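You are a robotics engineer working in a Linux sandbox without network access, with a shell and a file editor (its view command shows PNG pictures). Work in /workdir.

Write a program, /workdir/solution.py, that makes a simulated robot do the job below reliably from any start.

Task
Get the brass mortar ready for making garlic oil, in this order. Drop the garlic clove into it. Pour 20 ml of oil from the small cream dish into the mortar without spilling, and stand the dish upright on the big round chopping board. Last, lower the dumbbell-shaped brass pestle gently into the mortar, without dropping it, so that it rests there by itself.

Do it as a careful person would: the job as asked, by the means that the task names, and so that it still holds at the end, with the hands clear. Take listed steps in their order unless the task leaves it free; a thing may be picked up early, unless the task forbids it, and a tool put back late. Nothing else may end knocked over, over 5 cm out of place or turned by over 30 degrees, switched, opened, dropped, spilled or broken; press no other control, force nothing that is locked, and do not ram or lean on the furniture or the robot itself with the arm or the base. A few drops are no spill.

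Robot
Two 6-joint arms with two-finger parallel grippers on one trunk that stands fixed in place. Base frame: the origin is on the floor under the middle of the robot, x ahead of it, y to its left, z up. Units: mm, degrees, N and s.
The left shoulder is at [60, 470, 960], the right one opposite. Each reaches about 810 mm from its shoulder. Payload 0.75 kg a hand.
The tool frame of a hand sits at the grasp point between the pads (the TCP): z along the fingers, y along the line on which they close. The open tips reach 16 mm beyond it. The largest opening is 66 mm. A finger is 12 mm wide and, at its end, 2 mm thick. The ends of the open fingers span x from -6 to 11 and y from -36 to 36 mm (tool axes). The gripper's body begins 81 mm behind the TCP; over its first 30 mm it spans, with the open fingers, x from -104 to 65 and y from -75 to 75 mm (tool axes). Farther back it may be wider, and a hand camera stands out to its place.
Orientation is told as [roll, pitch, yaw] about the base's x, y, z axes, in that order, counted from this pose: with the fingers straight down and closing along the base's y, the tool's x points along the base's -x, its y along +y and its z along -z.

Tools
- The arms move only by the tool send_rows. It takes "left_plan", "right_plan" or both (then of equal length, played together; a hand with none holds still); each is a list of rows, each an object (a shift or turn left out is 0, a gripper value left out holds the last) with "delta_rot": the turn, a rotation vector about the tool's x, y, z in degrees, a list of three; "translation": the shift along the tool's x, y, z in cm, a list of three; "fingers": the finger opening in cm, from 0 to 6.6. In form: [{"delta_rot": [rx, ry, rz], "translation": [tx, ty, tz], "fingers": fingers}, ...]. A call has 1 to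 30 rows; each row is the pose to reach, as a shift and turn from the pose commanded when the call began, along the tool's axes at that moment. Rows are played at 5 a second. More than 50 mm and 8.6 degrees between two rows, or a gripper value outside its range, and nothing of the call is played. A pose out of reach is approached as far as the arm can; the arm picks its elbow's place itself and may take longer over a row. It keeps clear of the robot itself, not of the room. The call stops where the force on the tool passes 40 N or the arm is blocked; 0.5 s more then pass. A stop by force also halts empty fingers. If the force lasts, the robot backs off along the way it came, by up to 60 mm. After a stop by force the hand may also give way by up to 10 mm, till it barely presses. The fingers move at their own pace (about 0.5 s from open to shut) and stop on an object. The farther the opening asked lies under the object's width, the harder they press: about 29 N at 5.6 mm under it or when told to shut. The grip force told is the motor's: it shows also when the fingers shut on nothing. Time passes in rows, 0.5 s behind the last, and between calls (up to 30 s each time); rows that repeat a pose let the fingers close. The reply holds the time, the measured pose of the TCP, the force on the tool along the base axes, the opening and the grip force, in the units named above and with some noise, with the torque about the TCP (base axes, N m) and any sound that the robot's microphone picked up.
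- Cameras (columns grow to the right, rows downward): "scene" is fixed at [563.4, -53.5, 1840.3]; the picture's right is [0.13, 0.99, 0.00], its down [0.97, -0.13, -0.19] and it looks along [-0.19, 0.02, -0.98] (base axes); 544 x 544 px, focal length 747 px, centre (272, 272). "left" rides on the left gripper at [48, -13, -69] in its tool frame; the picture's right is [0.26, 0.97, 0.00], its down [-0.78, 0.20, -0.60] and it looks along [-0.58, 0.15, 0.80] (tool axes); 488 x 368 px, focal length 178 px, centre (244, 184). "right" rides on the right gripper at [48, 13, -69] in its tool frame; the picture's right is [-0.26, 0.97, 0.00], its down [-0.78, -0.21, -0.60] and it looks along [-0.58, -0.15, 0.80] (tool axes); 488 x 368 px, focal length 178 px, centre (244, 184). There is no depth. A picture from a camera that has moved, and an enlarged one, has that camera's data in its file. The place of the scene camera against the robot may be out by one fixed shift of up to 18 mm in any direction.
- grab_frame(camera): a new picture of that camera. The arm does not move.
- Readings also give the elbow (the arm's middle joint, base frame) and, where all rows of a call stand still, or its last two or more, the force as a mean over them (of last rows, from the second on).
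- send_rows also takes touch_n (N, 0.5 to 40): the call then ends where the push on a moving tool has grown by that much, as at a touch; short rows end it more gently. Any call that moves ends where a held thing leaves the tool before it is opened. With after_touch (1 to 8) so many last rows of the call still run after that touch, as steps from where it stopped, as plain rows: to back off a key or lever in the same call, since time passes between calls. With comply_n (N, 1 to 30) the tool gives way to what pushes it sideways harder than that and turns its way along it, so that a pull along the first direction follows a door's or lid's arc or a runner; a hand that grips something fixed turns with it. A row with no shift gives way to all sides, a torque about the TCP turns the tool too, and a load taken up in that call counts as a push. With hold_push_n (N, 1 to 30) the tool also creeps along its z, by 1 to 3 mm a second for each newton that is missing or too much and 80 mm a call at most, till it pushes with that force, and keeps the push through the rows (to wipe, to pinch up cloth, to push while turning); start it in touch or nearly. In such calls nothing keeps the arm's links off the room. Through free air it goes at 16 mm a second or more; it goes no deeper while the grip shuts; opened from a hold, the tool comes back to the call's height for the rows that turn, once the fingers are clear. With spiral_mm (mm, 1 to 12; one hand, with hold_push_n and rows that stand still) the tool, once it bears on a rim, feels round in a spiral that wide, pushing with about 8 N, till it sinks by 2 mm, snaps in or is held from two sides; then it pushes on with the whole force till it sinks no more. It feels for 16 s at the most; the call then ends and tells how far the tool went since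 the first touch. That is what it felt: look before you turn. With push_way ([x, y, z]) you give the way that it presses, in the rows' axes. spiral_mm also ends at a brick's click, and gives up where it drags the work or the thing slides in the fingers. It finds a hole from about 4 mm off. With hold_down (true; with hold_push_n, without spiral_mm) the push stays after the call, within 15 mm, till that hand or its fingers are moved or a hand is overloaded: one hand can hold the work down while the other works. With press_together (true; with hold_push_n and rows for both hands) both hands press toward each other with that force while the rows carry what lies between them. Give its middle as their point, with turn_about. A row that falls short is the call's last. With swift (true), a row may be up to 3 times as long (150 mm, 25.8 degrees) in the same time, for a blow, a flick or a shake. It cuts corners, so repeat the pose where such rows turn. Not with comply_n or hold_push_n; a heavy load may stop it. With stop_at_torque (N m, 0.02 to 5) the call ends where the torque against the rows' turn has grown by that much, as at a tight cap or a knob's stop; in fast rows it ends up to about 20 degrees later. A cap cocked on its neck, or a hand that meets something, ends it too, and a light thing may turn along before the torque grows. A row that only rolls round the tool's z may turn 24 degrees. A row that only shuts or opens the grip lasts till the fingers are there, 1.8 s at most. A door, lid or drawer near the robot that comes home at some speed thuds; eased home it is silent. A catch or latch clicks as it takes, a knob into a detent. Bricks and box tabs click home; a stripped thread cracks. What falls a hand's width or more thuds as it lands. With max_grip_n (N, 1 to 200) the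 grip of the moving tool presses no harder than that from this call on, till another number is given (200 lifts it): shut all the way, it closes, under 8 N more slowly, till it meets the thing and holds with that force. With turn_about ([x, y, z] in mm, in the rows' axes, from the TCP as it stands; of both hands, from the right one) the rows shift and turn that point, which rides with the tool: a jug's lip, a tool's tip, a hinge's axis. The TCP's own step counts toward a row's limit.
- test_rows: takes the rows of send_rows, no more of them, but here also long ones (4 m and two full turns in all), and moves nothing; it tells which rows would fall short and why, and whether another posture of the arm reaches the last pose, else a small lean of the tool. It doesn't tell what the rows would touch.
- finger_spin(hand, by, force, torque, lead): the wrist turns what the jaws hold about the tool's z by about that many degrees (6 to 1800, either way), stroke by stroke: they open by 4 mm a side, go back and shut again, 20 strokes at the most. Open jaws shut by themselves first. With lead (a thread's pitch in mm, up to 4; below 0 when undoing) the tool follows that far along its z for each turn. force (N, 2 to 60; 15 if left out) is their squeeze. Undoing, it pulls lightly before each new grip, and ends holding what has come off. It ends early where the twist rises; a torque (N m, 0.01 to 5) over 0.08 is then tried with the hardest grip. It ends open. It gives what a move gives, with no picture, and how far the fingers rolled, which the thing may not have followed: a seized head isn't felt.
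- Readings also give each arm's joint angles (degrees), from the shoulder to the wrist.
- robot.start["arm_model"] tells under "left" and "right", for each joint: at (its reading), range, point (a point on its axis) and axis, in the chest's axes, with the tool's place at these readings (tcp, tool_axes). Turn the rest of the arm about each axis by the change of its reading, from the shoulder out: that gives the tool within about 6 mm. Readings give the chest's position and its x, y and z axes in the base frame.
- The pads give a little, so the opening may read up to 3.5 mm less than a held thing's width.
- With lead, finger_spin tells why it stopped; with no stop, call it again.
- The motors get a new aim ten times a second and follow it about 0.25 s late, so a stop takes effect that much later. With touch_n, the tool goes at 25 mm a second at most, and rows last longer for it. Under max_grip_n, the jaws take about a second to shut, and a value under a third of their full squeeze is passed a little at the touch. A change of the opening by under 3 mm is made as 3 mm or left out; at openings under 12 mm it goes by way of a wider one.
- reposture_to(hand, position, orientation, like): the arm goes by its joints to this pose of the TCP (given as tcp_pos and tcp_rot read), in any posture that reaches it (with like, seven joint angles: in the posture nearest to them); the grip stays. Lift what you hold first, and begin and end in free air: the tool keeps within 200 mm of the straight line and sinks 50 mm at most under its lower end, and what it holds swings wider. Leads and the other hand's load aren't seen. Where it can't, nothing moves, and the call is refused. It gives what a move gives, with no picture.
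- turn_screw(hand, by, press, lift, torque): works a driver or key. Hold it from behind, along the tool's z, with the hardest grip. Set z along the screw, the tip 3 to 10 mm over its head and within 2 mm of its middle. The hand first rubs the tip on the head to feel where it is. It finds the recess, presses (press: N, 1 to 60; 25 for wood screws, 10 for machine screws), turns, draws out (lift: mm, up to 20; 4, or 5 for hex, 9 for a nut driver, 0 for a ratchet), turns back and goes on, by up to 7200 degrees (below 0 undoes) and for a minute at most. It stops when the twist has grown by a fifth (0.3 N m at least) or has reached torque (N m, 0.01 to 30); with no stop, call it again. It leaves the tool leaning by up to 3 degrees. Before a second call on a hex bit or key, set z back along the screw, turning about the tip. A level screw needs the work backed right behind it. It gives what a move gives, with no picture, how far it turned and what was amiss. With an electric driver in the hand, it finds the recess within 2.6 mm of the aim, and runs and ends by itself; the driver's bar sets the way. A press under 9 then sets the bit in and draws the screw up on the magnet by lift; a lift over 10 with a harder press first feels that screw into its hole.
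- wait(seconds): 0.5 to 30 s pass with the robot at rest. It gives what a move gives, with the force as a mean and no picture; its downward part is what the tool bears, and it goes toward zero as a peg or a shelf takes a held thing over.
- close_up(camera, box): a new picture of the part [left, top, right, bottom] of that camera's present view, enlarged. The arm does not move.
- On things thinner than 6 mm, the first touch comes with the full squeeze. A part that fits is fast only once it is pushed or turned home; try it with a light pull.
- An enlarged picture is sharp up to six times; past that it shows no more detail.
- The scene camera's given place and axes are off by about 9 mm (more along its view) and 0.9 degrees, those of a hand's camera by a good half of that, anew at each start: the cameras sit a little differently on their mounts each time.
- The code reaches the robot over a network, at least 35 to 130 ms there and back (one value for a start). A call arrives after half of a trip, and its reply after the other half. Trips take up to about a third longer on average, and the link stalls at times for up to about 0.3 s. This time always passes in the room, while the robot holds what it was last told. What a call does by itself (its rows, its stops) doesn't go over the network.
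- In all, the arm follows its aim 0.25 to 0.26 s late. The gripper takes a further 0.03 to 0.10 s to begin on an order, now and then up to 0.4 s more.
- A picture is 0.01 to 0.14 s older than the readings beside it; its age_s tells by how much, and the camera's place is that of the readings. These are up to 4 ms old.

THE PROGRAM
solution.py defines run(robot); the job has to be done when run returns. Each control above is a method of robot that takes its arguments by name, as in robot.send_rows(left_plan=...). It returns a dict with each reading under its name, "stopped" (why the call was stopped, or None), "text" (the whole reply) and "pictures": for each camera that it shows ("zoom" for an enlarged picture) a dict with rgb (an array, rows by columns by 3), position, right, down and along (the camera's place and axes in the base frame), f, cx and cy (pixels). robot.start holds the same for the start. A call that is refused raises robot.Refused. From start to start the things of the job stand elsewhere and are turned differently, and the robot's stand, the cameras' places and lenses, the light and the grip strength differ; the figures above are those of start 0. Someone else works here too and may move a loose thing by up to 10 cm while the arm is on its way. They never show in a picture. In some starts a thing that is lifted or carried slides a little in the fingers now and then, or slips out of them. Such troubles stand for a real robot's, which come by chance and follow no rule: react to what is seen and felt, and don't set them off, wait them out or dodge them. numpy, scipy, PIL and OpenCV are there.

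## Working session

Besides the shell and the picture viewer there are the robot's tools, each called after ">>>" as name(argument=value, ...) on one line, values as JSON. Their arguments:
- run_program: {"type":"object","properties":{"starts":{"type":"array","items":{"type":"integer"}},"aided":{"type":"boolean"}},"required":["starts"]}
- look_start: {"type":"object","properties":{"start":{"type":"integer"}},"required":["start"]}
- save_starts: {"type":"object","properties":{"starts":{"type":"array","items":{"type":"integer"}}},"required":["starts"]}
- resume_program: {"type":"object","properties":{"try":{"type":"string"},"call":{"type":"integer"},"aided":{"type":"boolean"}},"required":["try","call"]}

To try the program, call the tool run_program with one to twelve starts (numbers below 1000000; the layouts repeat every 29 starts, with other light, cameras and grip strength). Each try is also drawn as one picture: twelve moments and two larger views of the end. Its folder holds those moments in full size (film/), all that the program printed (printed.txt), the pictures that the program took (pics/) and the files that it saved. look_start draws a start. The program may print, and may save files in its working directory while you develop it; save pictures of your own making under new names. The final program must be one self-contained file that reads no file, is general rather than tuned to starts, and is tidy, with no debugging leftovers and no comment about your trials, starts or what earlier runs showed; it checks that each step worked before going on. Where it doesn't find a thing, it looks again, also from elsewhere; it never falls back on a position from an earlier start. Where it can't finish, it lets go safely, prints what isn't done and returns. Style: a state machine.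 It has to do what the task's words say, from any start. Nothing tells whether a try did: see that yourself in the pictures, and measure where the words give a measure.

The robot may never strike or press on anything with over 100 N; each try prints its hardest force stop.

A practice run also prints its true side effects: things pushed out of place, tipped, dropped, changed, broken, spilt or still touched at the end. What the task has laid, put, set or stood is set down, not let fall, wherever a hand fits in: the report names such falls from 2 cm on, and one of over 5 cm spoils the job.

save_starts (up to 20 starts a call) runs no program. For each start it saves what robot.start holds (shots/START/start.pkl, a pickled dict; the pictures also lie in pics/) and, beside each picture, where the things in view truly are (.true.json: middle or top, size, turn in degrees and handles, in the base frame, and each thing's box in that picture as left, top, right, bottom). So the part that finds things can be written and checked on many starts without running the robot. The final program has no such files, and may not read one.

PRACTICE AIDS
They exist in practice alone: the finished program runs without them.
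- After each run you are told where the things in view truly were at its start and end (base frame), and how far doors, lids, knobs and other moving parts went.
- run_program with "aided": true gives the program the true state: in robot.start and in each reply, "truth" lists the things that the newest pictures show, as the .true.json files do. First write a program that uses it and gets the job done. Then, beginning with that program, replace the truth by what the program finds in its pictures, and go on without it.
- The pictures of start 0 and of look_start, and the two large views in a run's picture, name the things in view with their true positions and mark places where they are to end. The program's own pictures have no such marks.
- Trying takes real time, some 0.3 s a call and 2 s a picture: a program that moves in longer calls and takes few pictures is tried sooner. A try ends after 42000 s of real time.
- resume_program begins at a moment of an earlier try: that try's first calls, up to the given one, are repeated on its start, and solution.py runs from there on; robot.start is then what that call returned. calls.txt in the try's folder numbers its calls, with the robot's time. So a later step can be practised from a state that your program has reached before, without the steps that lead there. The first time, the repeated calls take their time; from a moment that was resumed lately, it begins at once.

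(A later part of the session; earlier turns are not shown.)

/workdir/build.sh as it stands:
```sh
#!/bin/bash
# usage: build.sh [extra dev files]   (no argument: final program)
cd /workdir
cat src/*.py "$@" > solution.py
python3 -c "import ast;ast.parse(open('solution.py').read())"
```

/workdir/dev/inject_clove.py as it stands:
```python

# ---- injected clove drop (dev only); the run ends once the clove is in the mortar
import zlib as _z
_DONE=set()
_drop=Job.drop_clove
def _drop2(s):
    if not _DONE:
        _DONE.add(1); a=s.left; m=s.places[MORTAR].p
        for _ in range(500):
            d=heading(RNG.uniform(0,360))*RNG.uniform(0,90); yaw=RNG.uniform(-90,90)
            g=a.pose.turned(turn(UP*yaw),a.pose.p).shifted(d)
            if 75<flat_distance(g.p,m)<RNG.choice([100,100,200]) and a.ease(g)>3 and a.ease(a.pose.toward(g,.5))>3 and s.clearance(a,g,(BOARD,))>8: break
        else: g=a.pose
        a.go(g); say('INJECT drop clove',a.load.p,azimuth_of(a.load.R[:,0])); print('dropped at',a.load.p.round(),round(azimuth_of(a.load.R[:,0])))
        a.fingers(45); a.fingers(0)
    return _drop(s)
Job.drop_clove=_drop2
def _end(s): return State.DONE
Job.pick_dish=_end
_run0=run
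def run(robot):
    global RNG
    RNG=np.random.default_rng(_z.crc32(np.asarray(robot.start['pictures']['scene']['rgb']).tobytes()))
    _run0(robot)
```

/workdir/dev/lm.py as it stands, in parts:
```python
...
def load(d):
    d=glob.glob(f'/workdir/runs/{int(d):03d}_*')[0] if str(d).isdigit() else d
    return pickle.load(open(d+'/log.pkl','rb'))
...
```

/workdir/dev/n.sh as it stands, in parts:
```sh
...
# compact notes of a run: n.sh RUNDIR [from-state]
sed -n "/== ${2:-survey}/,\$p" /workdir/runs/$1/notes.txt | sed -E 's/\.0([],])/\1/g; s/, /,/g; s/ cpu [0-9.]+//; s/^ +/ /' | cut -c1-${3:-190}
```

View /workdir/dev/m.png

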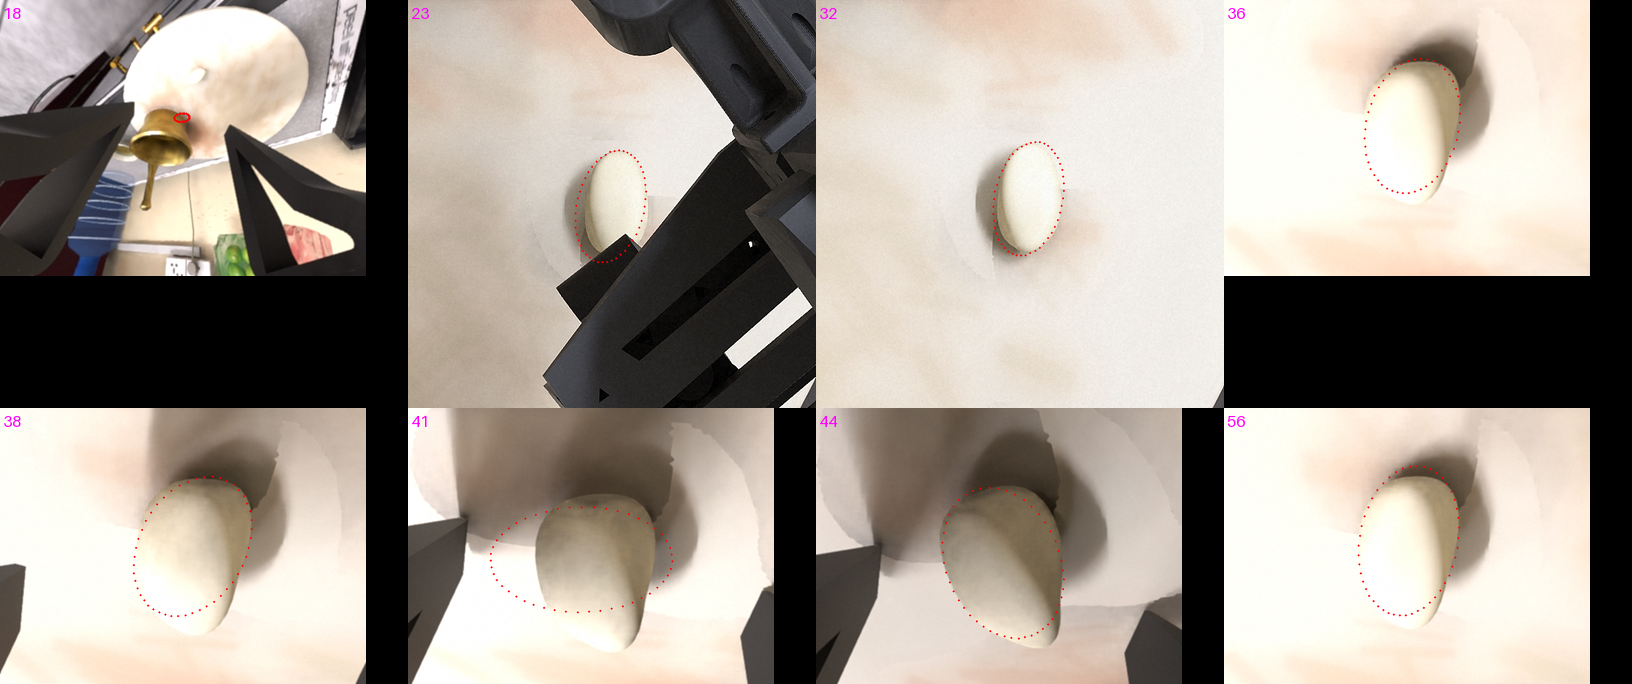

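```bash
cd /workdir/dev; cat > sz.py <<'EOF'
import glob,pickle,collections
from lm import load
c=collections.defaultdict(list)
for d in sorted(glob.glob('/workdir/runs/0[23][019]_start*')):
    try: L=load(d)
    except Exception: continue
    for t in L[0][2].get('truth') or []:
        if 'clove' in t['name']: c[str(t.get('size'))].append(d.split('start')[-1])
for f in glob.glob('/workdir/shots/*/pics/*scene*.true.json'):
    import json
    j=json.load(open(f)); j=j if isinstance(j,list) else next(v for v in j.values() if isinstance(v,list))
    for t in j:
        if 'clove' in t['name']: c[str(t.get('size'))].append('s'+f.split('/')[3])
for k,v in c.items(): print(k,len(v),v[:40])
EOF
python3 sz.py; cd ..; for d in runs/031_start*; do echo "$(basename $d) $(sed -n '/== pick_clove/,/== drop_clove/p' $d/notes.txt | grep -A99 'cal left' | grep 'reach 12' | grep -o 'merit \[[0-9.]*' | cut -c8- | tr '\n' ' ') $(sed -n '/== pick_clove/,/== drop_clove/p' $d/notes.txt | grep 'n2 d \[0.0, 0.0, 0.0\]' | sed 's/.*-> //; s/ q .*//' | head -1)"; done
```

```text
[32.0, 19.0, 17.0] 74 ['1', '1008', '2', '3', '5', '6013', '0', '1', '1008', '2', '3', '4', '5', '6', '10', '11', '12', '2', '4', '7', '8', '9', '10', '14', '15', '16', '17', '18', '20', '21', '22', '2911', '31927', '9', 's3', 's39', 's23', 's33', 's8', 's5']
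031_start10 1.55 1.65 1.46  [469.3, 107.0, 883.5] [1.9, -24.7, -73.1] F [-7.0, -0.3, 9.1] op 16.9 5.3
031_start14 1.71 1.58 1.56  [476.1, 106.8, 882.1] [3.2, -24.6, -82.3] F [-3.1, 2.5, 7.3] op 16.8 6.1
031_start15 1.64 1.67 1.6 1.69  [479.8, 63.3, 889.4] [5.0, -24.2, -84.0] F [-5.0, 3.5, 3.1] op 15.4 7.2
031_start16 1.09 1.07 1.27 1.23 0.21 0.17 0.3 1.66 1.13 1.44 1.13 1.42  [429.5, 57.0, 890.6] [0.4, -27.4, -120.5] F [4.6, -3.9, 18.4] op 39.2 4.8
031_start17 1.75 1.6 1.67 1.86  [481.9, 114.0, 882.1] [1.8, -23.7, -72.2] F [12.5, -6.5, 1.6] op 17.1 7.8
031_start18 1.72 1.67 1.6 1.59  [478.9, 114.2, 888.9] [0.2, -26.1, -76.3] F [-0.8, -0.3, -0.3] op 16.8 6.8
031_start20 1.27 1.44 1.55  [479.9, 114.6, 883.4] [1.7, -23.9, -80.3] F [-1.6, 2.3, 4.1] op 17.3 7.4
031_start21 1.86 1.74 1.67 1.7  [484.2, 124.0, 890.7] [-2.0, -26.3, -73.5] F [2.9, -1.6, -0.6] op 17.4 4.7
031_start22 1.76 1.71 1.56  [480.4, 65.7, 880.4] [1.7, -23.6, -79.4] F [-2.6, 2.7, 3.7] op 16.8 6.8
031_start2911 1.73 1.63 1.77  [482.5, 113.5, 886.5] [1.7, -24.4, -85.8] F [-3.2, 2.4, 3.4] op 16.5 8.0
031_start31927 1.61 1.76 1.47  [480.3, 111.1, 884.6] [3.3, -26.4, -83.8] F [-15.5, 10.2, -0.2] op 16.9 5.3
031_start9 1.64 1.73 1.4 1.48  [481.2, 118.9, 888.2] [-1.8, -25.5, -72.4] F [8.4, -6.6, -0.4] op 17.0 5.3
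```

```bash
cd /workdir; ./build.sh dev/inject_clove.py dev/trace.py; sed -n '/def survey/,/def drop_clove/p' src/c_job.py
```

```text
    def survey(self):
        arm = self.left
        for hand in (self.left, self.right):
            hand.calibrate()
        for model in (BOARD, MORTAR, DISH, PESTLE):
            self.place(model, self.right)
        for model, short in ((BOARD, 150), (MORTAR, 190)):
            point = self.places[model].p
            azimuth = arm.bearing(point)
            self.travel(arm, Pose(point - heading(azimuth) * short + UP * 165, leaning(azimuth, 15)),
                        fingers=FULL_OPENING)
            arm.calibrate()
        mortar = self.recheck(MORTAR, arm)
        shift = self.sight(arm, MORTAR, 60).p - mortar.p
        self.scene.shift += shift
        for model in (BOARD, DISH, PESTLE):
            self.places[model] = self.places[model].shifted(shift)
        return State.PICK_CLOVE

    # -- the clove

    def pick_clove(self):
        arm = self.left
        clove = self.search(CLOVE, arm, next(self.clove_cameras), (BOARD.radius - 25, BOARD.radius + MOVED_AT_MOST))
        along = azimuth_of(clove.R[:, 0])

        def grips(skew):
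            ends = sorted((along, along + 180), key=lambda end: abs(wrapped(end + skew - arm.bearing(clove.p))))
            return [partial(clove_grip, end, skew, lean) for end in ends for lean in (25, 15, 5, -5, -15, -25, 35, -35)]

        def has_room(grip):
            return self.comfort(arm, grip(clove), grip(clove) @ Pose([0, 0, -75]),
                                spared=self.with_support(CLOVE)) > TIGHT

        skews = [skew for skew in (0, -20, 20, 90, 75, 105) if any(map(has_room, grips(skew)))]
        if not skews:
            raise Setback("no grip on the clove is both in reach and clear of the other things")
        arm.grasp(CLOVE, self.reach_for(arm, CLOVE, grips(skews[0]), (75, 0), [(30, 50), (0, 50)]), 7)
        arm.go(arm.pose.shifted(UP * 90), 12, speed=80)
        return State.DROP_CLOVE

    def drop_clove(self):
```

>>> run_program(starts=[4,12,23,24,25,26,27,28], aided=true)

```text
start 4: the program ran to its end; ended at 85 s after 77 calls; force stops 0; side effects: none; picture: runs/032_start4/film.png
truly, at the start (base frame, mm): garlic clove middle [433.0, 65.0, 874.0], turned -88.0 degrees; brass mortar middle [495.0, -55.0, 905.0], turned -90.0 degrees; oil dish middle [433.0, -213.0, 867.0], turned -10.0 degrees; chopping board middle [535.0, 35.0, 858.0], turned -90.0 degrees; pestle middle [605.0, -200.0, 934.0], turned -90.0 degrees; dish rag middle [429.0, -396.0, 868.0], its own corners [[469.0, -329.0, 854.0], [434.0, -416.0, 853.0], [364.0, -448.0, 826.0], [360.0, -304.0, 844.0]], 32% lying open; chilli squeeze bottle middle [455.0, -498.0, 955.0], turned -90.0 degrees
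truly, at the end (base frame, mm): garlic clove middle [510.0, 1.0, 874.0], turned 135.0 degrees; brass mortar middle [495.0, -55.0, 905.0], turned -90.0 degrees; oil dish middle [433.0, -213.0, 867.0], turned -10.0 degrees; chopping board middle [535.0, 35.0, 858.0], turned -90.0 degrees; pestle middle [605.0, -200.0, 934.0], turned -90.0 degrees; dish rag middle [429.0, -396.0, 868.0], its own corners [[469.0, -329.0, 854.0], [434.0, -416.0, 853.0], [364.0, -448.0, 826.0], [360.0, -304.0, 844.0]], 32% lying open; chilli squeeze bottle middle [455.0, -498.0, 955.0], turned -90.0 degrees
truly, parts that move: cabinet drawer slides from 0 (shut) to 260 (open) mm: 0 at the start, 0 to 0 on the way, 0 at the end
dropped at [494.  46. 988.] 106
Could not drop the clove into the mortar: the clove is not in the fingers.
Could not see the clove in the mortar: the clove is not in the mortar.
Could not pick up the clove: no grip on the clove is both in reach and clear of the other things.
Could not pick up the clove: no grip on the clove is both in reach and clear of the other things.
Could not pick up the clove: no grip on the clove is both in reach and clear of the other things.
Could not pick up the clove: no grip on the clove is both in reach and clear of the other things.
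Could not pick up the clove: no grip on the clove is both in reach and clear of the other things.
Could not pick up the clove: no grip on the clove is both in reach and clear of the other things.
Not done: pick up the clove; drop the clove into the mortar; see the clove in the mortar; pick up the dish; pour the oil into the mortar; stand the dish on the board; see the dish on the board; pick up the pestle; lower the pestle into the mortar; see the pestle rest in the mortar.

start 12: the program ran to its end; ended at 79 s after 69 calls; force stops 0; side effects: none; picture: runs/032_start12/film.png
truly, at the start (base frame, mm): garlic clove middle [433.0, 65.0, 874.0], turned -88.0 degrees; brass mortar middle [495.0, -55.0, 905.0], turned -90.0 degrees; oil dish middle [580.0, -289.0, 867.0], turned -171.0 degrees; chopping board middle [535.0, 35.0, 858.0], turned -90.0 degrees; pestle middle [605.0, -200.0, 934.0], turned -90.0 degrees; dish rag middle [429.0, -396.0, 868.0], its own corners [[469.0, -329.0, 854.0], [434.0, -416.0, 853.0], [364.0, -448.0, 826.0], [360.0, -304.0, 844.0]], 32% lying open
truly, at the end (base frame, mm): garlic clove middle [513.0, 12.0, 874.0], turned -51.0 degrees; brass mortar middle [495.0, -55.0, 905.0], turned -90.0 degrees; oil dish middle [580.0, -289.0, 867.0], turned -171.0 degrees; chopping board middle [535.0, 35.0, 858.0], turned -90.0 degrees; pestle middle [605.0, -200.0, 934.0], turned -90.0 degrees; dish rag middle [429.0, -396.0, 868.0], its own corners [[469.0, -329.0, 854.0], [434.0, -416.0, 853.0], [364.0, -448.0, 826.0], [360.0, -304.0, 844.0]], 32% lying open; sink scraper middle [578.0, 346.0, 859.0], turned -88.0 degrees
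truly, parts that move: cabinet drawer slides from 0 (shut) to 260 (open) mm: 0 at the start, 0 to 0 on the way, 0 at the end
dropped at [405.  78. 970.] -30
Could not drop the clove into the mortar: the clove is not in the fingers.
Could not see the clove in the mortar: the clove is not in the mortar.
Could not pick up the clove: no grip on the clove is both in reach and clear of the other things.
Could not pick up the clove: no grip on the clove is both in reach and clear of the other things.
Could not pick up the clove: no grip on the clove is both in reach and clear of the other things.
Could not pick up the clove: no grip on the clove is both in reach and clear of the other things.
Could not pick up the clove: no grip on the clove is both in reach and clear of the other things.
Could not pick up the clove: no grip on the clove is both in reach and clear of the other things.
Not done: pick up the clove; drop the clove into the mortar; see the clove in the mortar; pick up the dish; pour the oil into the mortar; stand the dish on the board; see the dish on the board; pick up the pestle; lower the pestle into the mortar; see the pestle rest in the mortar.

start 23: the program ran to its end; ended at 163 s after 174 calls; force stops 0; side effects: none; picture: runs/032_start23/film.png
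truly, at the start (base frame, mm): garlic clove middle [483.0, 115.0, 874.0], turned -88.0 degrees; brass mortar middle [545.0, -5.0, 905.0], turned -90.0 degrees; oil dish middle [510.0, -181.0, 867.0], turned 7.0 degrees; chopping board middle [585.0, 85.0, 858.0], turned -90.0 degrees; pestle middle [655.0, -150.0, 934.0], turned -90.0 degrees; dish rag middle [479.0, -346.0, 868.0], its own corners [[519.0, -279.0, 854.0], [484.0, -366.0, 853.0], [414.0, -398.0, 826.0], [410.0, -254.0, 844.0]], 32% lying open
truly, at the end (base frame, mm): garlic clove middle [733.0, -82.0, 858.0], turned -32.0 degrees; brass mortar middle [545.0, -5.0, 905.0], turned -90.0 degrees; oil dish middle [510.0, -181.0, 867.0], turned 7.0 degrees; chopping board middle [585.0, 85.0, 858.0], turned -90.0 degrees; pestle middle [655.0, -150.0, 934.0], turned -90.0 degrees; dish rag middle [479.0, -346.0, 868.0], its own corners [[519.0, -279.0, 854.0], [484.0, -366.0, 853.0], [414.0, -398.0, 826.0], [410.0, -254.0, 844.0]], 32% lying open
truly, parts that move: cabinet drawer slides from 0 (shut) to 260 (open) mm: 0 at the start, 0 to 0 on the way, 0 at the end
dropped at [491. 117. 971.] 132
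Could not drop the clove into the mortar: the clove is not in the fingers.
Could not see the clove in the mortar: the clove is not in the mortar.
Could not pick up the clove: no grip on the clove is both in reach and clear of the other things.
Could not pick up the clove: no grip on the clove is both in reach and clear of the other things.
Could not pick up the clove: no grip on the clove is both in reach and clear of the other things.
Could not pick up the clove: no grip on the clove is both in reach and clear of the other things.
Could not pick up the clove: no grip on the clove is both in reach and clear of the other things.
Could not pick up the clove: no grip on the clove is both in reach and clear of the other things.
Not done: pick up the clove; drop the clove into the mortar; see the clove in the mortar; pick up the dish; pour the oil into the mortar; stand the dish on the board; see the dish on the board; pick up the pestle; lower the pestle into the mortar; see the pestle rest in the mortar.

start 24: the program ran to its end; ended at 280 s after 293 calls; force stops 0; side effects: garlic clove on the floor; picture: runs/032_start24/film.png
truly, at the start (base frame, mm): garlic clove middle [383.0, 15.0, 874.0], turned -88.0 degrees; brass mortar middle [445.0, -105.0, 905.0], turned -90.0 degrees; oil dish middle [420.0, -275.0, 867.0], turned 104.0 degrees; chopping board middle [485.0, -15.0, 858.0], turned -90.0 degrees; pestle middle [555.0, -250.0, 934.0], turned -90.0 degrees; sink tap knob middle [623.0, 415.0, 1172.0], turned to 0.0 degrees (shut 0.0, open 120.0); sink colander middle [475.0, 572.0, 818.0], turned -90.0 degrees; dish rag middle [379.0, -446.0, 868.0], its own corners [[419.0, -379.0, 854.0], [384.0, -466.0, 853.0], [314.0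, -498.0, 826.0], [310.0, -354.0, 844.0]], 32% lying open; sink scraper middle [528.0, 296.0, 859.0], turned -88.0 degrees; chilli squeeze bottle middle [405.0, -548.0, 955.0], turned -90.0 degrees; mug middle [575.0, -104.0, 1503.0], turned 145.0 degrees
truly, at the end (base frame, mm): brass mortar middle [445.0, -105.0, 905.0], turned -90.0 degrees; oil dish middle [420.0, -275.0, 867.0], turned 104.0 degrees; chopping board middle [485.0, -15.0, 858.0], turned -90.0 degrees; pestle middle [555.0, -250.0, 934.0], turned -90.0 degrees; dish rag middle [379.0, -446.0, 868.0], its own corners [[419.0, -379.0, 854.0], [384.0, -466.0, 853.0], [314.0, -498.0, 826.0], [310.0, -354.0, 844.0]], 32% lying open; sink scraper middle [528.0, 296.0, 859.0], turned -88.0 degrees; chilli squeeze bottle middle [405.0, -548.0, 955.0], turned -90.0 degrees; mug middle [575.0, -104.0, 1503.0], turned 145.0 degrees; cabinet drawer middle [449.0, 33.0, 688.0], slid to 0.0 (shut 0.0, open 260.0)
truly, parts that move: sink tap knob turns from 0 (shut) to 120 (open) degrees: 0 at the start, 0 to 0 on the way, 0 at the end; cabinet drawer slides from 0 (shut) to 260 (open) mm: 0 at the start, 0 to 0 on the way, 0 at the end
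dropped at [308.  10. 967.] -96
Could not drop the clove into the mortar: the clove is not in the fingers.
Could not see the clove in the mortar: the clove is not in the mortar.
Could not pick up the clove: no grip on the clove is both in reach and clear of the other things.
Could not pick up the clove: no grip on the clove is both in reach and clear of the other things.
Could not pick up the clove: the clove is not to be seen where it was.
Could not pick up the clove: no grip on the clove is both in reach and clear of the other things.
Could not pick up the clove: no grip on the clove is both in reach and clear of the other things.
Could not pick up the clove: no grip on the clove is both in reach and clear of the other things.
Not done: pick up the clove; drop the clove into the mortar; see the clove in the mortar; pick up the dish; pour the oil into the mortar; stand the dish on the board; see the dish on the board; pick up the pestle; lower the pestle into the mortar; see the pestle rest in the mortar.

start 25: the program ran to its end; ended at 109 s after 76 calls; force stops 0; side effects: none; picture: runs/032_start25/film.png
truly, at the start (base frame, mm): garlic clove middle [383.0, 15.0, 874.0], turned -88.0 degrees; brass mortar middle [445.0, -105.0, 905.0], turned -90.0 degrees; oil dish middle [418.0, -278.0, 867.0], turned 72.0 degrees; chopping board middle [485.0, -15.0, 858.0], turned -90.0 degrees; pestle middle [555.0, -250.0, 934.0], turned -90.0 degrees; sink tap knob middle [623.0, 415.0, 1172.0], turned to 0.0 degrees (shut 0.0, open 120.0); sink colander middle [475.0, 572.0, 818.0], turned -90.0 degrees; dish rag middle [379.0, -446.0, 868.0], its own corners [[419.0, -379.0, 854.0], [384.0, -466.0, 853.0], [314.0, -498.0, 826.0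], [310.0, -354.0, 844.0]], 32% lying open; sink scraper middle [528.0, 296.0, 859.0], turned -88.0 degrees; chilli squeeze bottle middle [405.0, -548.0, 955.0], turned -90.0 degrees
truly, at the end (base frame, mm): garlic clove middle [457.0, -125.0, 890.0], turned 58.0 degrees; brass mortar middle [445.0, -105.0, 905.0], turned -90.0 degrees; oil dish middle [418.0, -278.0, 867.0], turned 72.0 degrees; chopping board middle [485.0, -15.0, 858.0], turned -90.0 degrees; pestle middle [555.0, -250.0, 934.0], turned -90.0 degrees; sink scraper middle [528.0, 296.0, 859.0], turned -88.0 degrees; dish rag middle [379.0, -446.0, 868.0], its own corners [[419.0, -379.0, 854.0], [384.0, -466.0, 853.0], [314.0, -498.0, 826.0], [310.0, -354.0, 844.0]], 32% lying open; chilli squeeze bottle middle [405.0, -548.0, 955.0], turned -90.0 degrees
truly, parts that move: sink tap knob turns from 0 (shut) to 120 (open) degrees: 0 at the start, 0 to 0 on the way, 0 at the end; cabinet drawer slides from 0 (shut) to 260 (open) mm: 0 at the start, 0 to 0 on the way, 0 at the end
dropped at [392.  55. 981.] -115
Could not drop the clove into the mortar: the clove is not in the fingers.
Could not see the clove in the mortar: the clove is not in the mortar.
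Done: the mortar holds the clove, 0.0 ml of oil and the pestle.

start 26: the program ran to its end; ended at 103 s after 80 calls; force stops 0; side effects: none; picture: runs/032_start26/film.png
truly, at the start (base frame, mm): garlic clove middle [483.0, 115.0, 874.0], turned -88.0 degrees; brass mortar middle [545.0, -5.0, 905.0], turned -90.0 degrees; oil dish middle [507.0, -171.0, 867.0], turned 30.0 degrees; chopping board middle [585.0, 85.0, 858.0], turned -90.0 degrees; pestle middle [655.0, -150.0, 934.0], turned -90.0 degrees; dish rag middle [479.0, -346.0, 868.0], its own corners [[519.0, -279.0, 854.0], [484.0, -366.0, 853.0], [414.0, -398.0, 826.0], [410.0, -254.0, 844.0]], 32% lying open; chilli squeeze bottle middle [505.0, -448.0, 955.0], turned -90.0 degrees
truly, at the end (base frame, mm): garlic clove middle [554.0, 10.0, 890.0], turned 20.0 degrees; brass mortar middle [545.0, -5.0, 905.0], turned -90.0 degrees; oil dish middle [507.0, -171.0, 867.0], turned 30.0 degrees; chopping board middle [585.0, 85.0, 858.0], turned -90.0 degrees; pestle middle [655.0, -150.0, 934.0], turned -90.0 degrees; dish rag middle [479.0, -346.0, 868.0], its own corners [[519.0, -279.0, 854.0], [484.0, -366.0, 853.0], [414.0, -398.0, 826.0], [410.0, -254.0, 844.0]], 32% lying open; chilli squeeze bottle middle [505.0, -448.0, 955.0], turned -90.0 degrees; spice jar middle [515.0, -546.0, 1278.0], turned -115.0 degrees; spice jar middle [463.0, -578.0, 1280.0], turned -118.0 degrees
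truly, parts that move: cabinet drawer slides from 0 (shut) to 260 (open) mm: 0 at the start, 0 to 0 on the way, 0 at the end
dropped at [506. 156. 971.] -70
Could not drop the clove into the mortar: the clove is not in the fingers.
Could not see the clove in the mortar: the clove is not in the mortar.
Done: the mortar holds the clove, 0.0 ml of oil and the pestle.

start 27: the program ran to its end; ended at 109 s after 79 calls; force stops 0; side effects: none; picture: runs/032_start27/film.png
truly, at the start (base frame, mm): garlic clove middle [483.0, 115.0, 874.0], turned -88.0 degrees; brass mortar middle [545.0, -5.0, 905.0], turned -90.0 degrees; oil dish middle [549.0, -171.0, 867.0], turned 97.0 degrees; chopping board middle [585.0, 85.0, 858.0], turned -90.0 degrees; pestle middle [655.0, -150.0, 934.0], turned -90.0 degrees; dish rag middle [479.0, -346.0, 868.0], its own corners [[519.0, -279.0, 854.0], [484.0, -366.0, 853.0], [414.0, -398.0, 826.0], [410.0, -254.0, 844.0]], 32% lying open; chilli squeeze bottle middle [505.0, -448.0, 955.0], turned -90.0 degrees
truly, at the end (base frame, mm): garlic clove middle [542.0, -29.0, 890.0], turned -18.0 degrees; brass mortar middle [545.0, -5.0, 905.0], turned -90.0 degrees; oil dish middle [549.0, -171.0, 867.0], turned 97.0 degrees; chopping board middle [585.0, 85.0, 858.0], turned -90.0 degrees; pestle middle [655.0, -150.0, 934.0], turned -90.0 degrees; dish rag middle [479.0, -346.0, 868.0], its own corners [[519.0, -279.0, 854.0], [484.0, -366.0, 853.0], [414.0, -398.0, 826.0], [410.0, -254.0, 844.0]], 32% lying open; chilli squeeze bottle middle [505.0, -448.0, 955.0], turned -90.0 degrees; spice jar middle [515.0, -546.0, 1278.0], turned -115.0 degrees
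truly, parts that move: cabinet drawer slides from 0 (shut) to 260 (open) mm: 0 at the start, 0 to 0 on the way, 0 at the end
dropped at [446.  46. 986.] 10
Could not drop the clove into the mortar: the clove is not in the fingers.
Could not see the clove in the mortar: the clove is not in the mortar.
Done: the mortar holds the clove, 0.0 ml of oil and the pestle.

start 28: the program ran to its end; ended at 134 s after 95 calls; force stops 1, the hardest at 40 N; side effects: none; picture: runs/032_start28/film.png
truly, at the start (base frame, mm): garlic clove middle [483.0, 115.0, 874.0], turned -88.0 degrees; brass mortar middle [545.0, -5.0, 905.0], turned -90.0 degrees; oil dish middle [612.0, -244.0, 867.0], turned -170.0 degrees; chopping board middle [585.0, 85.0, 858.0], turned -90.0 degrees; pestle middle [655.0, -150.0, 934.0], turned -90.0 degrees; dish rag middle [479.0, -346.0, 868.0], its own corners [[519.0, -279.0, 854.0], [484.0, -366.0, 853.0], [414.0, -398.0, 826.0], [410.0, -254.0, 844.0]], 32% lying open
truly, at the end (base frame, mm): garlic clove middle [530.0, -7.0, 890.0], turned 130.0 degrees; brass mortar middle [549.0, -12.0, 905.0], turned -94.0 degrees; oil dish middle [612.0, -244.0, 867.0], turned -170.0 degrees; chopping board middle [585.0, 85.0, 858.0], turned -90.0 degrees; pestle middle [655.0, -150.0, 934.0], turned -90.0 degrees; dish rag middle [479.0, -346.0, 868.0], its own corners [[519.0, -279.0, 854.0], [484.0, -366.0, 853.0], [414.0, -398.0, 826.0], [410.0, -254.0, 844.0]], 32% lying open
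truly, parts that move: cabinet drawer slides from 0 (shut) to 260 (open) mm: 0 at the start, 0 to 0 on the way, 0 at the end
dropped at [453. 110. 967.] 115
Could not drop the clove into the mortar: the clove is not in the fingers.
Could not see the clove in the mortar: the clove is not in the mortar.
Could not pick up the clove: no grip on the clove is both in reach and clear of the other things.
Could not pick up the clove: the left arm met too much force or was blocked.
Could not pick up the clove: the left arm cannot reach there.
Done: the mortar holds the clove, 0.0 ml of oil and the pestle.
```

```bash
cd /workdir; sed -n '/no grip/,$p' runs/032_start28/notes.txt | sed -E 's/\.0([],])/\1/g; s/, /,/g; s/ cpu [0-9.]+//; s/^ +/ /' | cut -c1-165 | head -48
```

```text
!! no grip on the clove is both in reach and clear of the other things
== pick_clove
 ? #45 clove reach 153.0 merit [1.29,0.81,0.64] [539.8,75.7,874.2] moved [-45.3,-3,24.4] tilt 0.09
 ? #46 clove reach 12 merit [0.57] [530.2,72.5,874.2] moved [-9.6,-3.3,-0] tilt 0.07
 ? #47 clove reach 12 merit [0.43,0.06] [662.1,-25.9,874.1] moved [-2,7.6,-0.3] tilt 0.13
 ? #48 clove reach 12 merit [0.45,0.41,0.06] [675.5,9.3,874.1] moved [8.7,-8.9,0] tilt 0.15
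 ? #49 clove reach 153.0 merit [1.85] [503.7,46,874.2] moved [-81.3,-32.7,24.5] tilt 0.03
 ? #50 clove reach 12 merit [1.48] [506.8,43.2,874] moved [3.1,-2.8,-0.3] tilt 0.21
 #51 l n30 d [-192.3,-140.3,216.4] -> [465.6,110.3,987.8] [1.6,-16.2,-58.6] F [-14,12,-5.8] op 66.1 0.0 q [40,27,67,4,70,-19]  t 63.5
 #52 l n10 d [-44.2,1.6,39.9] -> [496.1,65.4,961.9] [1.4,-15.2,-64.1] F [-20.2,17.4,-6.4] op 66.1 0.0 q [41,42,46,5,78,-23]  t 66.1
 cal left [-7.78,4.42,8.12] 0.71
 ? #54 clove reach 30 merit [2] [504.9,48.8,874] moved [-1.9,5.6,-0.2] tilt 0.02
 ? #55 clove reach 12 merit [1.82] [508.3,45.7,868.3] moved [3.4,-3.1,-5.7] tilt 0.08
 #56 l n6 d [-0.9,2.2,53] -> [503.1,52.4,912.4] [1.4,-15.2,-72.1] F [-15.3,13.2,-0.7] op 50.1 0.1 q [41,47,45,7,74,-32]  t 68.8
 ? #57 clove reach 12 merit [1.65] [508.2,45.1,869.2] moved [-0.1,-0.6,0.9] tilt 0.08
 #58 l n4 d [0,1.9,30.5] -> [513.3,47.4,900.4] [2,-16.9,-72.5] F [-16.1,15.8,10.7] op 49.8 0.1 q [41,50,44,7,71,-33]  t 70.6
 #59 l n3 d [5,-6.1,16.4] -> [515.7,46.1,900] [2.6,-17.2,-72.8] F [-11,14.9,20.8] op 49.6 0.0 q [41,50,44,7,71,-33]  t 71.7
 #60 l n3 d [6.8,-8.2,15.3] -> [516.1,45.4,899.7] [2.9,-17.5,-72.9] F [-13.5,19.4,23.7] op 50.1 0.1 q [41,50,44,7,70,-33]  t 72.9
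 ? #61 clove reach 12 merit [1.82] [507.9,45.5,870.2] moved [-0.3,0.4,1] tilt 0.04
 #62 l n4 d [7.7,-8.5,13.6] -> [516.3,45.5,899.9] [3.2,-17.5,-72.9] F [3.6,-3.8,2.3] op 49.8 0.0 q [41,49,44,7,70,-33] stopped in row 3 (left hand): the force on the
!! the left arm met too much force or was blocked
 #63 l n18 d [-13.7,2.9,-67.8] -> [511.3,50.5,953] [2,-16.6,-72.9] F [-2.8,1.7,-7.9] op 50.1 0.1 q [41,49,35,7,81,-32]  t 78.5
== pick_clove
 ? #64 clove reach 153.0 merit [0.66,0.6,0.58,0.53,0.52,0.51,0.35,0.23] [637.9,-31.1,874.3] moved [52.9,-109.8,24.5] tilt 0.01
 ? #65 clove reach 12 merit [0.25,0] [638.8,-25,874.3] moved [0.9,6.1,-0] tilt 0.01
 ? #66 clove reach 12 merit [0.13,0.09,0] [635.1,-41.1,874.2] moved [5.1,12.2,-0] tilt 0.04
 ? #67 clove reach 12 merit [0,0,0] [668.6,17.8,874.3] moved [-6,2,0] tilt 0.04
 ? #68 clove reach 153.0 merit [2.08,0.6] [504.8,48.7,874] moved [-80.3,-30,24.3] tilt 0.04
 ? #69 clove reach 12 merit [1.82] [507.8,45.6,868.4] moved [3,-3.1,-5.6] tilt 0.05
 #70 l n11 d [15.2,-5.2,-6.5] -> [502.9,64.5,953.7] [1.5,-15.3,-71.8] F [24.6,-20.5,2.8] op 66.1 0.0 q [40,44,43,7,79,-32]  t 86.2
 cal left [-8.1,4.81,8.26] 0.68
 ? #72 clove reach 30 merit [1.81] [507.9,46,870.7] moved [0.1,0.3,2.3] tilt 0.03
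 ? #73 clove reach 12 merit [1.82] [508.1,45.7,870.1] moved [0.2,-0.2,-0.7] tilt 0.09
 #74 l n8 d [0.1,-2.2,42.3] -> [507.9,55.8,940.3] [2.9,-17.4,-71.3] F [2.5,-0.9,6.3] op 50.1 0.1 q [41,45,45,6,74,-31]  t 89.4
 #75 l n7 d [7,-4.5,26.4] -> [505,55,909.4] [1.1,-15.5,-70.6] F [-17.4,13.8,-0.7] op 50.1 0.2 q [41,47,46,7,73,-31]  t 91.3
 ? #76 clove reach 12 merit [1.82] [508.5,45.7,870.9] moved [0.4,-0,0.8] tilt 0.04
 #77 l n5 d [-2.4,-0.3,26.3] -> [507.7,46.9,884.1] [0.8,-15.2,-71.5] F [-19.3,17.3,-0.9] op 50.1 0.0 q [41,51,44,7,72,-32]  t 93.2
 ? #78 clove reach 12 merit [1.81] [508.3,45.3,871.6] moved [-0.2,-0.4,0.7] tilt 0.02
 #79 l n2 d [0,0,0] -> [509.6,46.8,883.7] [1.1,-15.3,-71.7] F [5.4,-3.3,7] op 30.5 8.0 q [41,51,44,7,71,-32]  t 96.0
!! the left arm cannot reach there
== drop_clove
 #80 l n27 d [50.2,-43.5,-153.1] -> [437.5,110.8,1001.6] [0.5,-14.4,-72.4] F [16.2,-14.1,1.2] op 30.5 8.2 q [41,24,68,7,75,-33]  t 102.2
 #81 l n16 d [-4.9,-6,-15] -> [431.9,110.8,1019.3] [3.6,-35,-57.3] F [14.7,-10.4,3.2] op 30.5 7.5 q [42,10,92,8,43,-18]  t 106.0
 #82 l n7 d [-82.6,11.4,61.2] -> [497,36.5,1032.8] [1.6,-50.2,-45.9] F [-11.2,12.7,-1.7] op 30.5 8.7 q [45,22,79,-2,29,1]  t 108.2
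 #83 l n5 d [9,-0.8,13.5] -> [500.6,32.5,1018.9] [1.4,-49.4,-45.7] F [-10.2,10.8,-1] op 30.5 7.8 q [45,24,78,-2,29,2]  t 109.7
 ? #84 mortar reach 30 merit [2.25] [547.9,-14.9,868.6] moved [2.9,-3.3,2.8] tilt 0.89
 ? #85 mortar reach 12 merit [2.36] [547.3,-13.9,869.2] moved [-0.6,0.9,0.6] tilt 0.68
 #86 l n10 d [-8.6,-2.2,54] -> [533.5,-1.5,989.2] [2.1,-49.7,-46.2] F [-14.3,15.8,-3] op 30.5 7.6 q [45,35,65,-3,30,2]  t 112.5
```

```bash
cd /workdir; ./build.sh; cp solution.py dev/solution_033.py; rm -rf dev/src_v8; cp -r src dev/src_v8; python3 -m py_compile solution.py && echo ok; python3 -m pyflakes solution.py 2>&1 | head; awk 'length>120' solution.py; grep -n -i -E "say\(|pickle|open\(|truth|inject" solution.py; python3 -c "print([s%29 for s in (116035,118968,121903,124840,127770,130678,133615,136547,139483,142398,145347,148250)])"
```

```text
ok
python3.13: No module named pyflakes
[6, 10, 16, 24, 25, 4, 12, 15, 22, 8, 28, 2]
```

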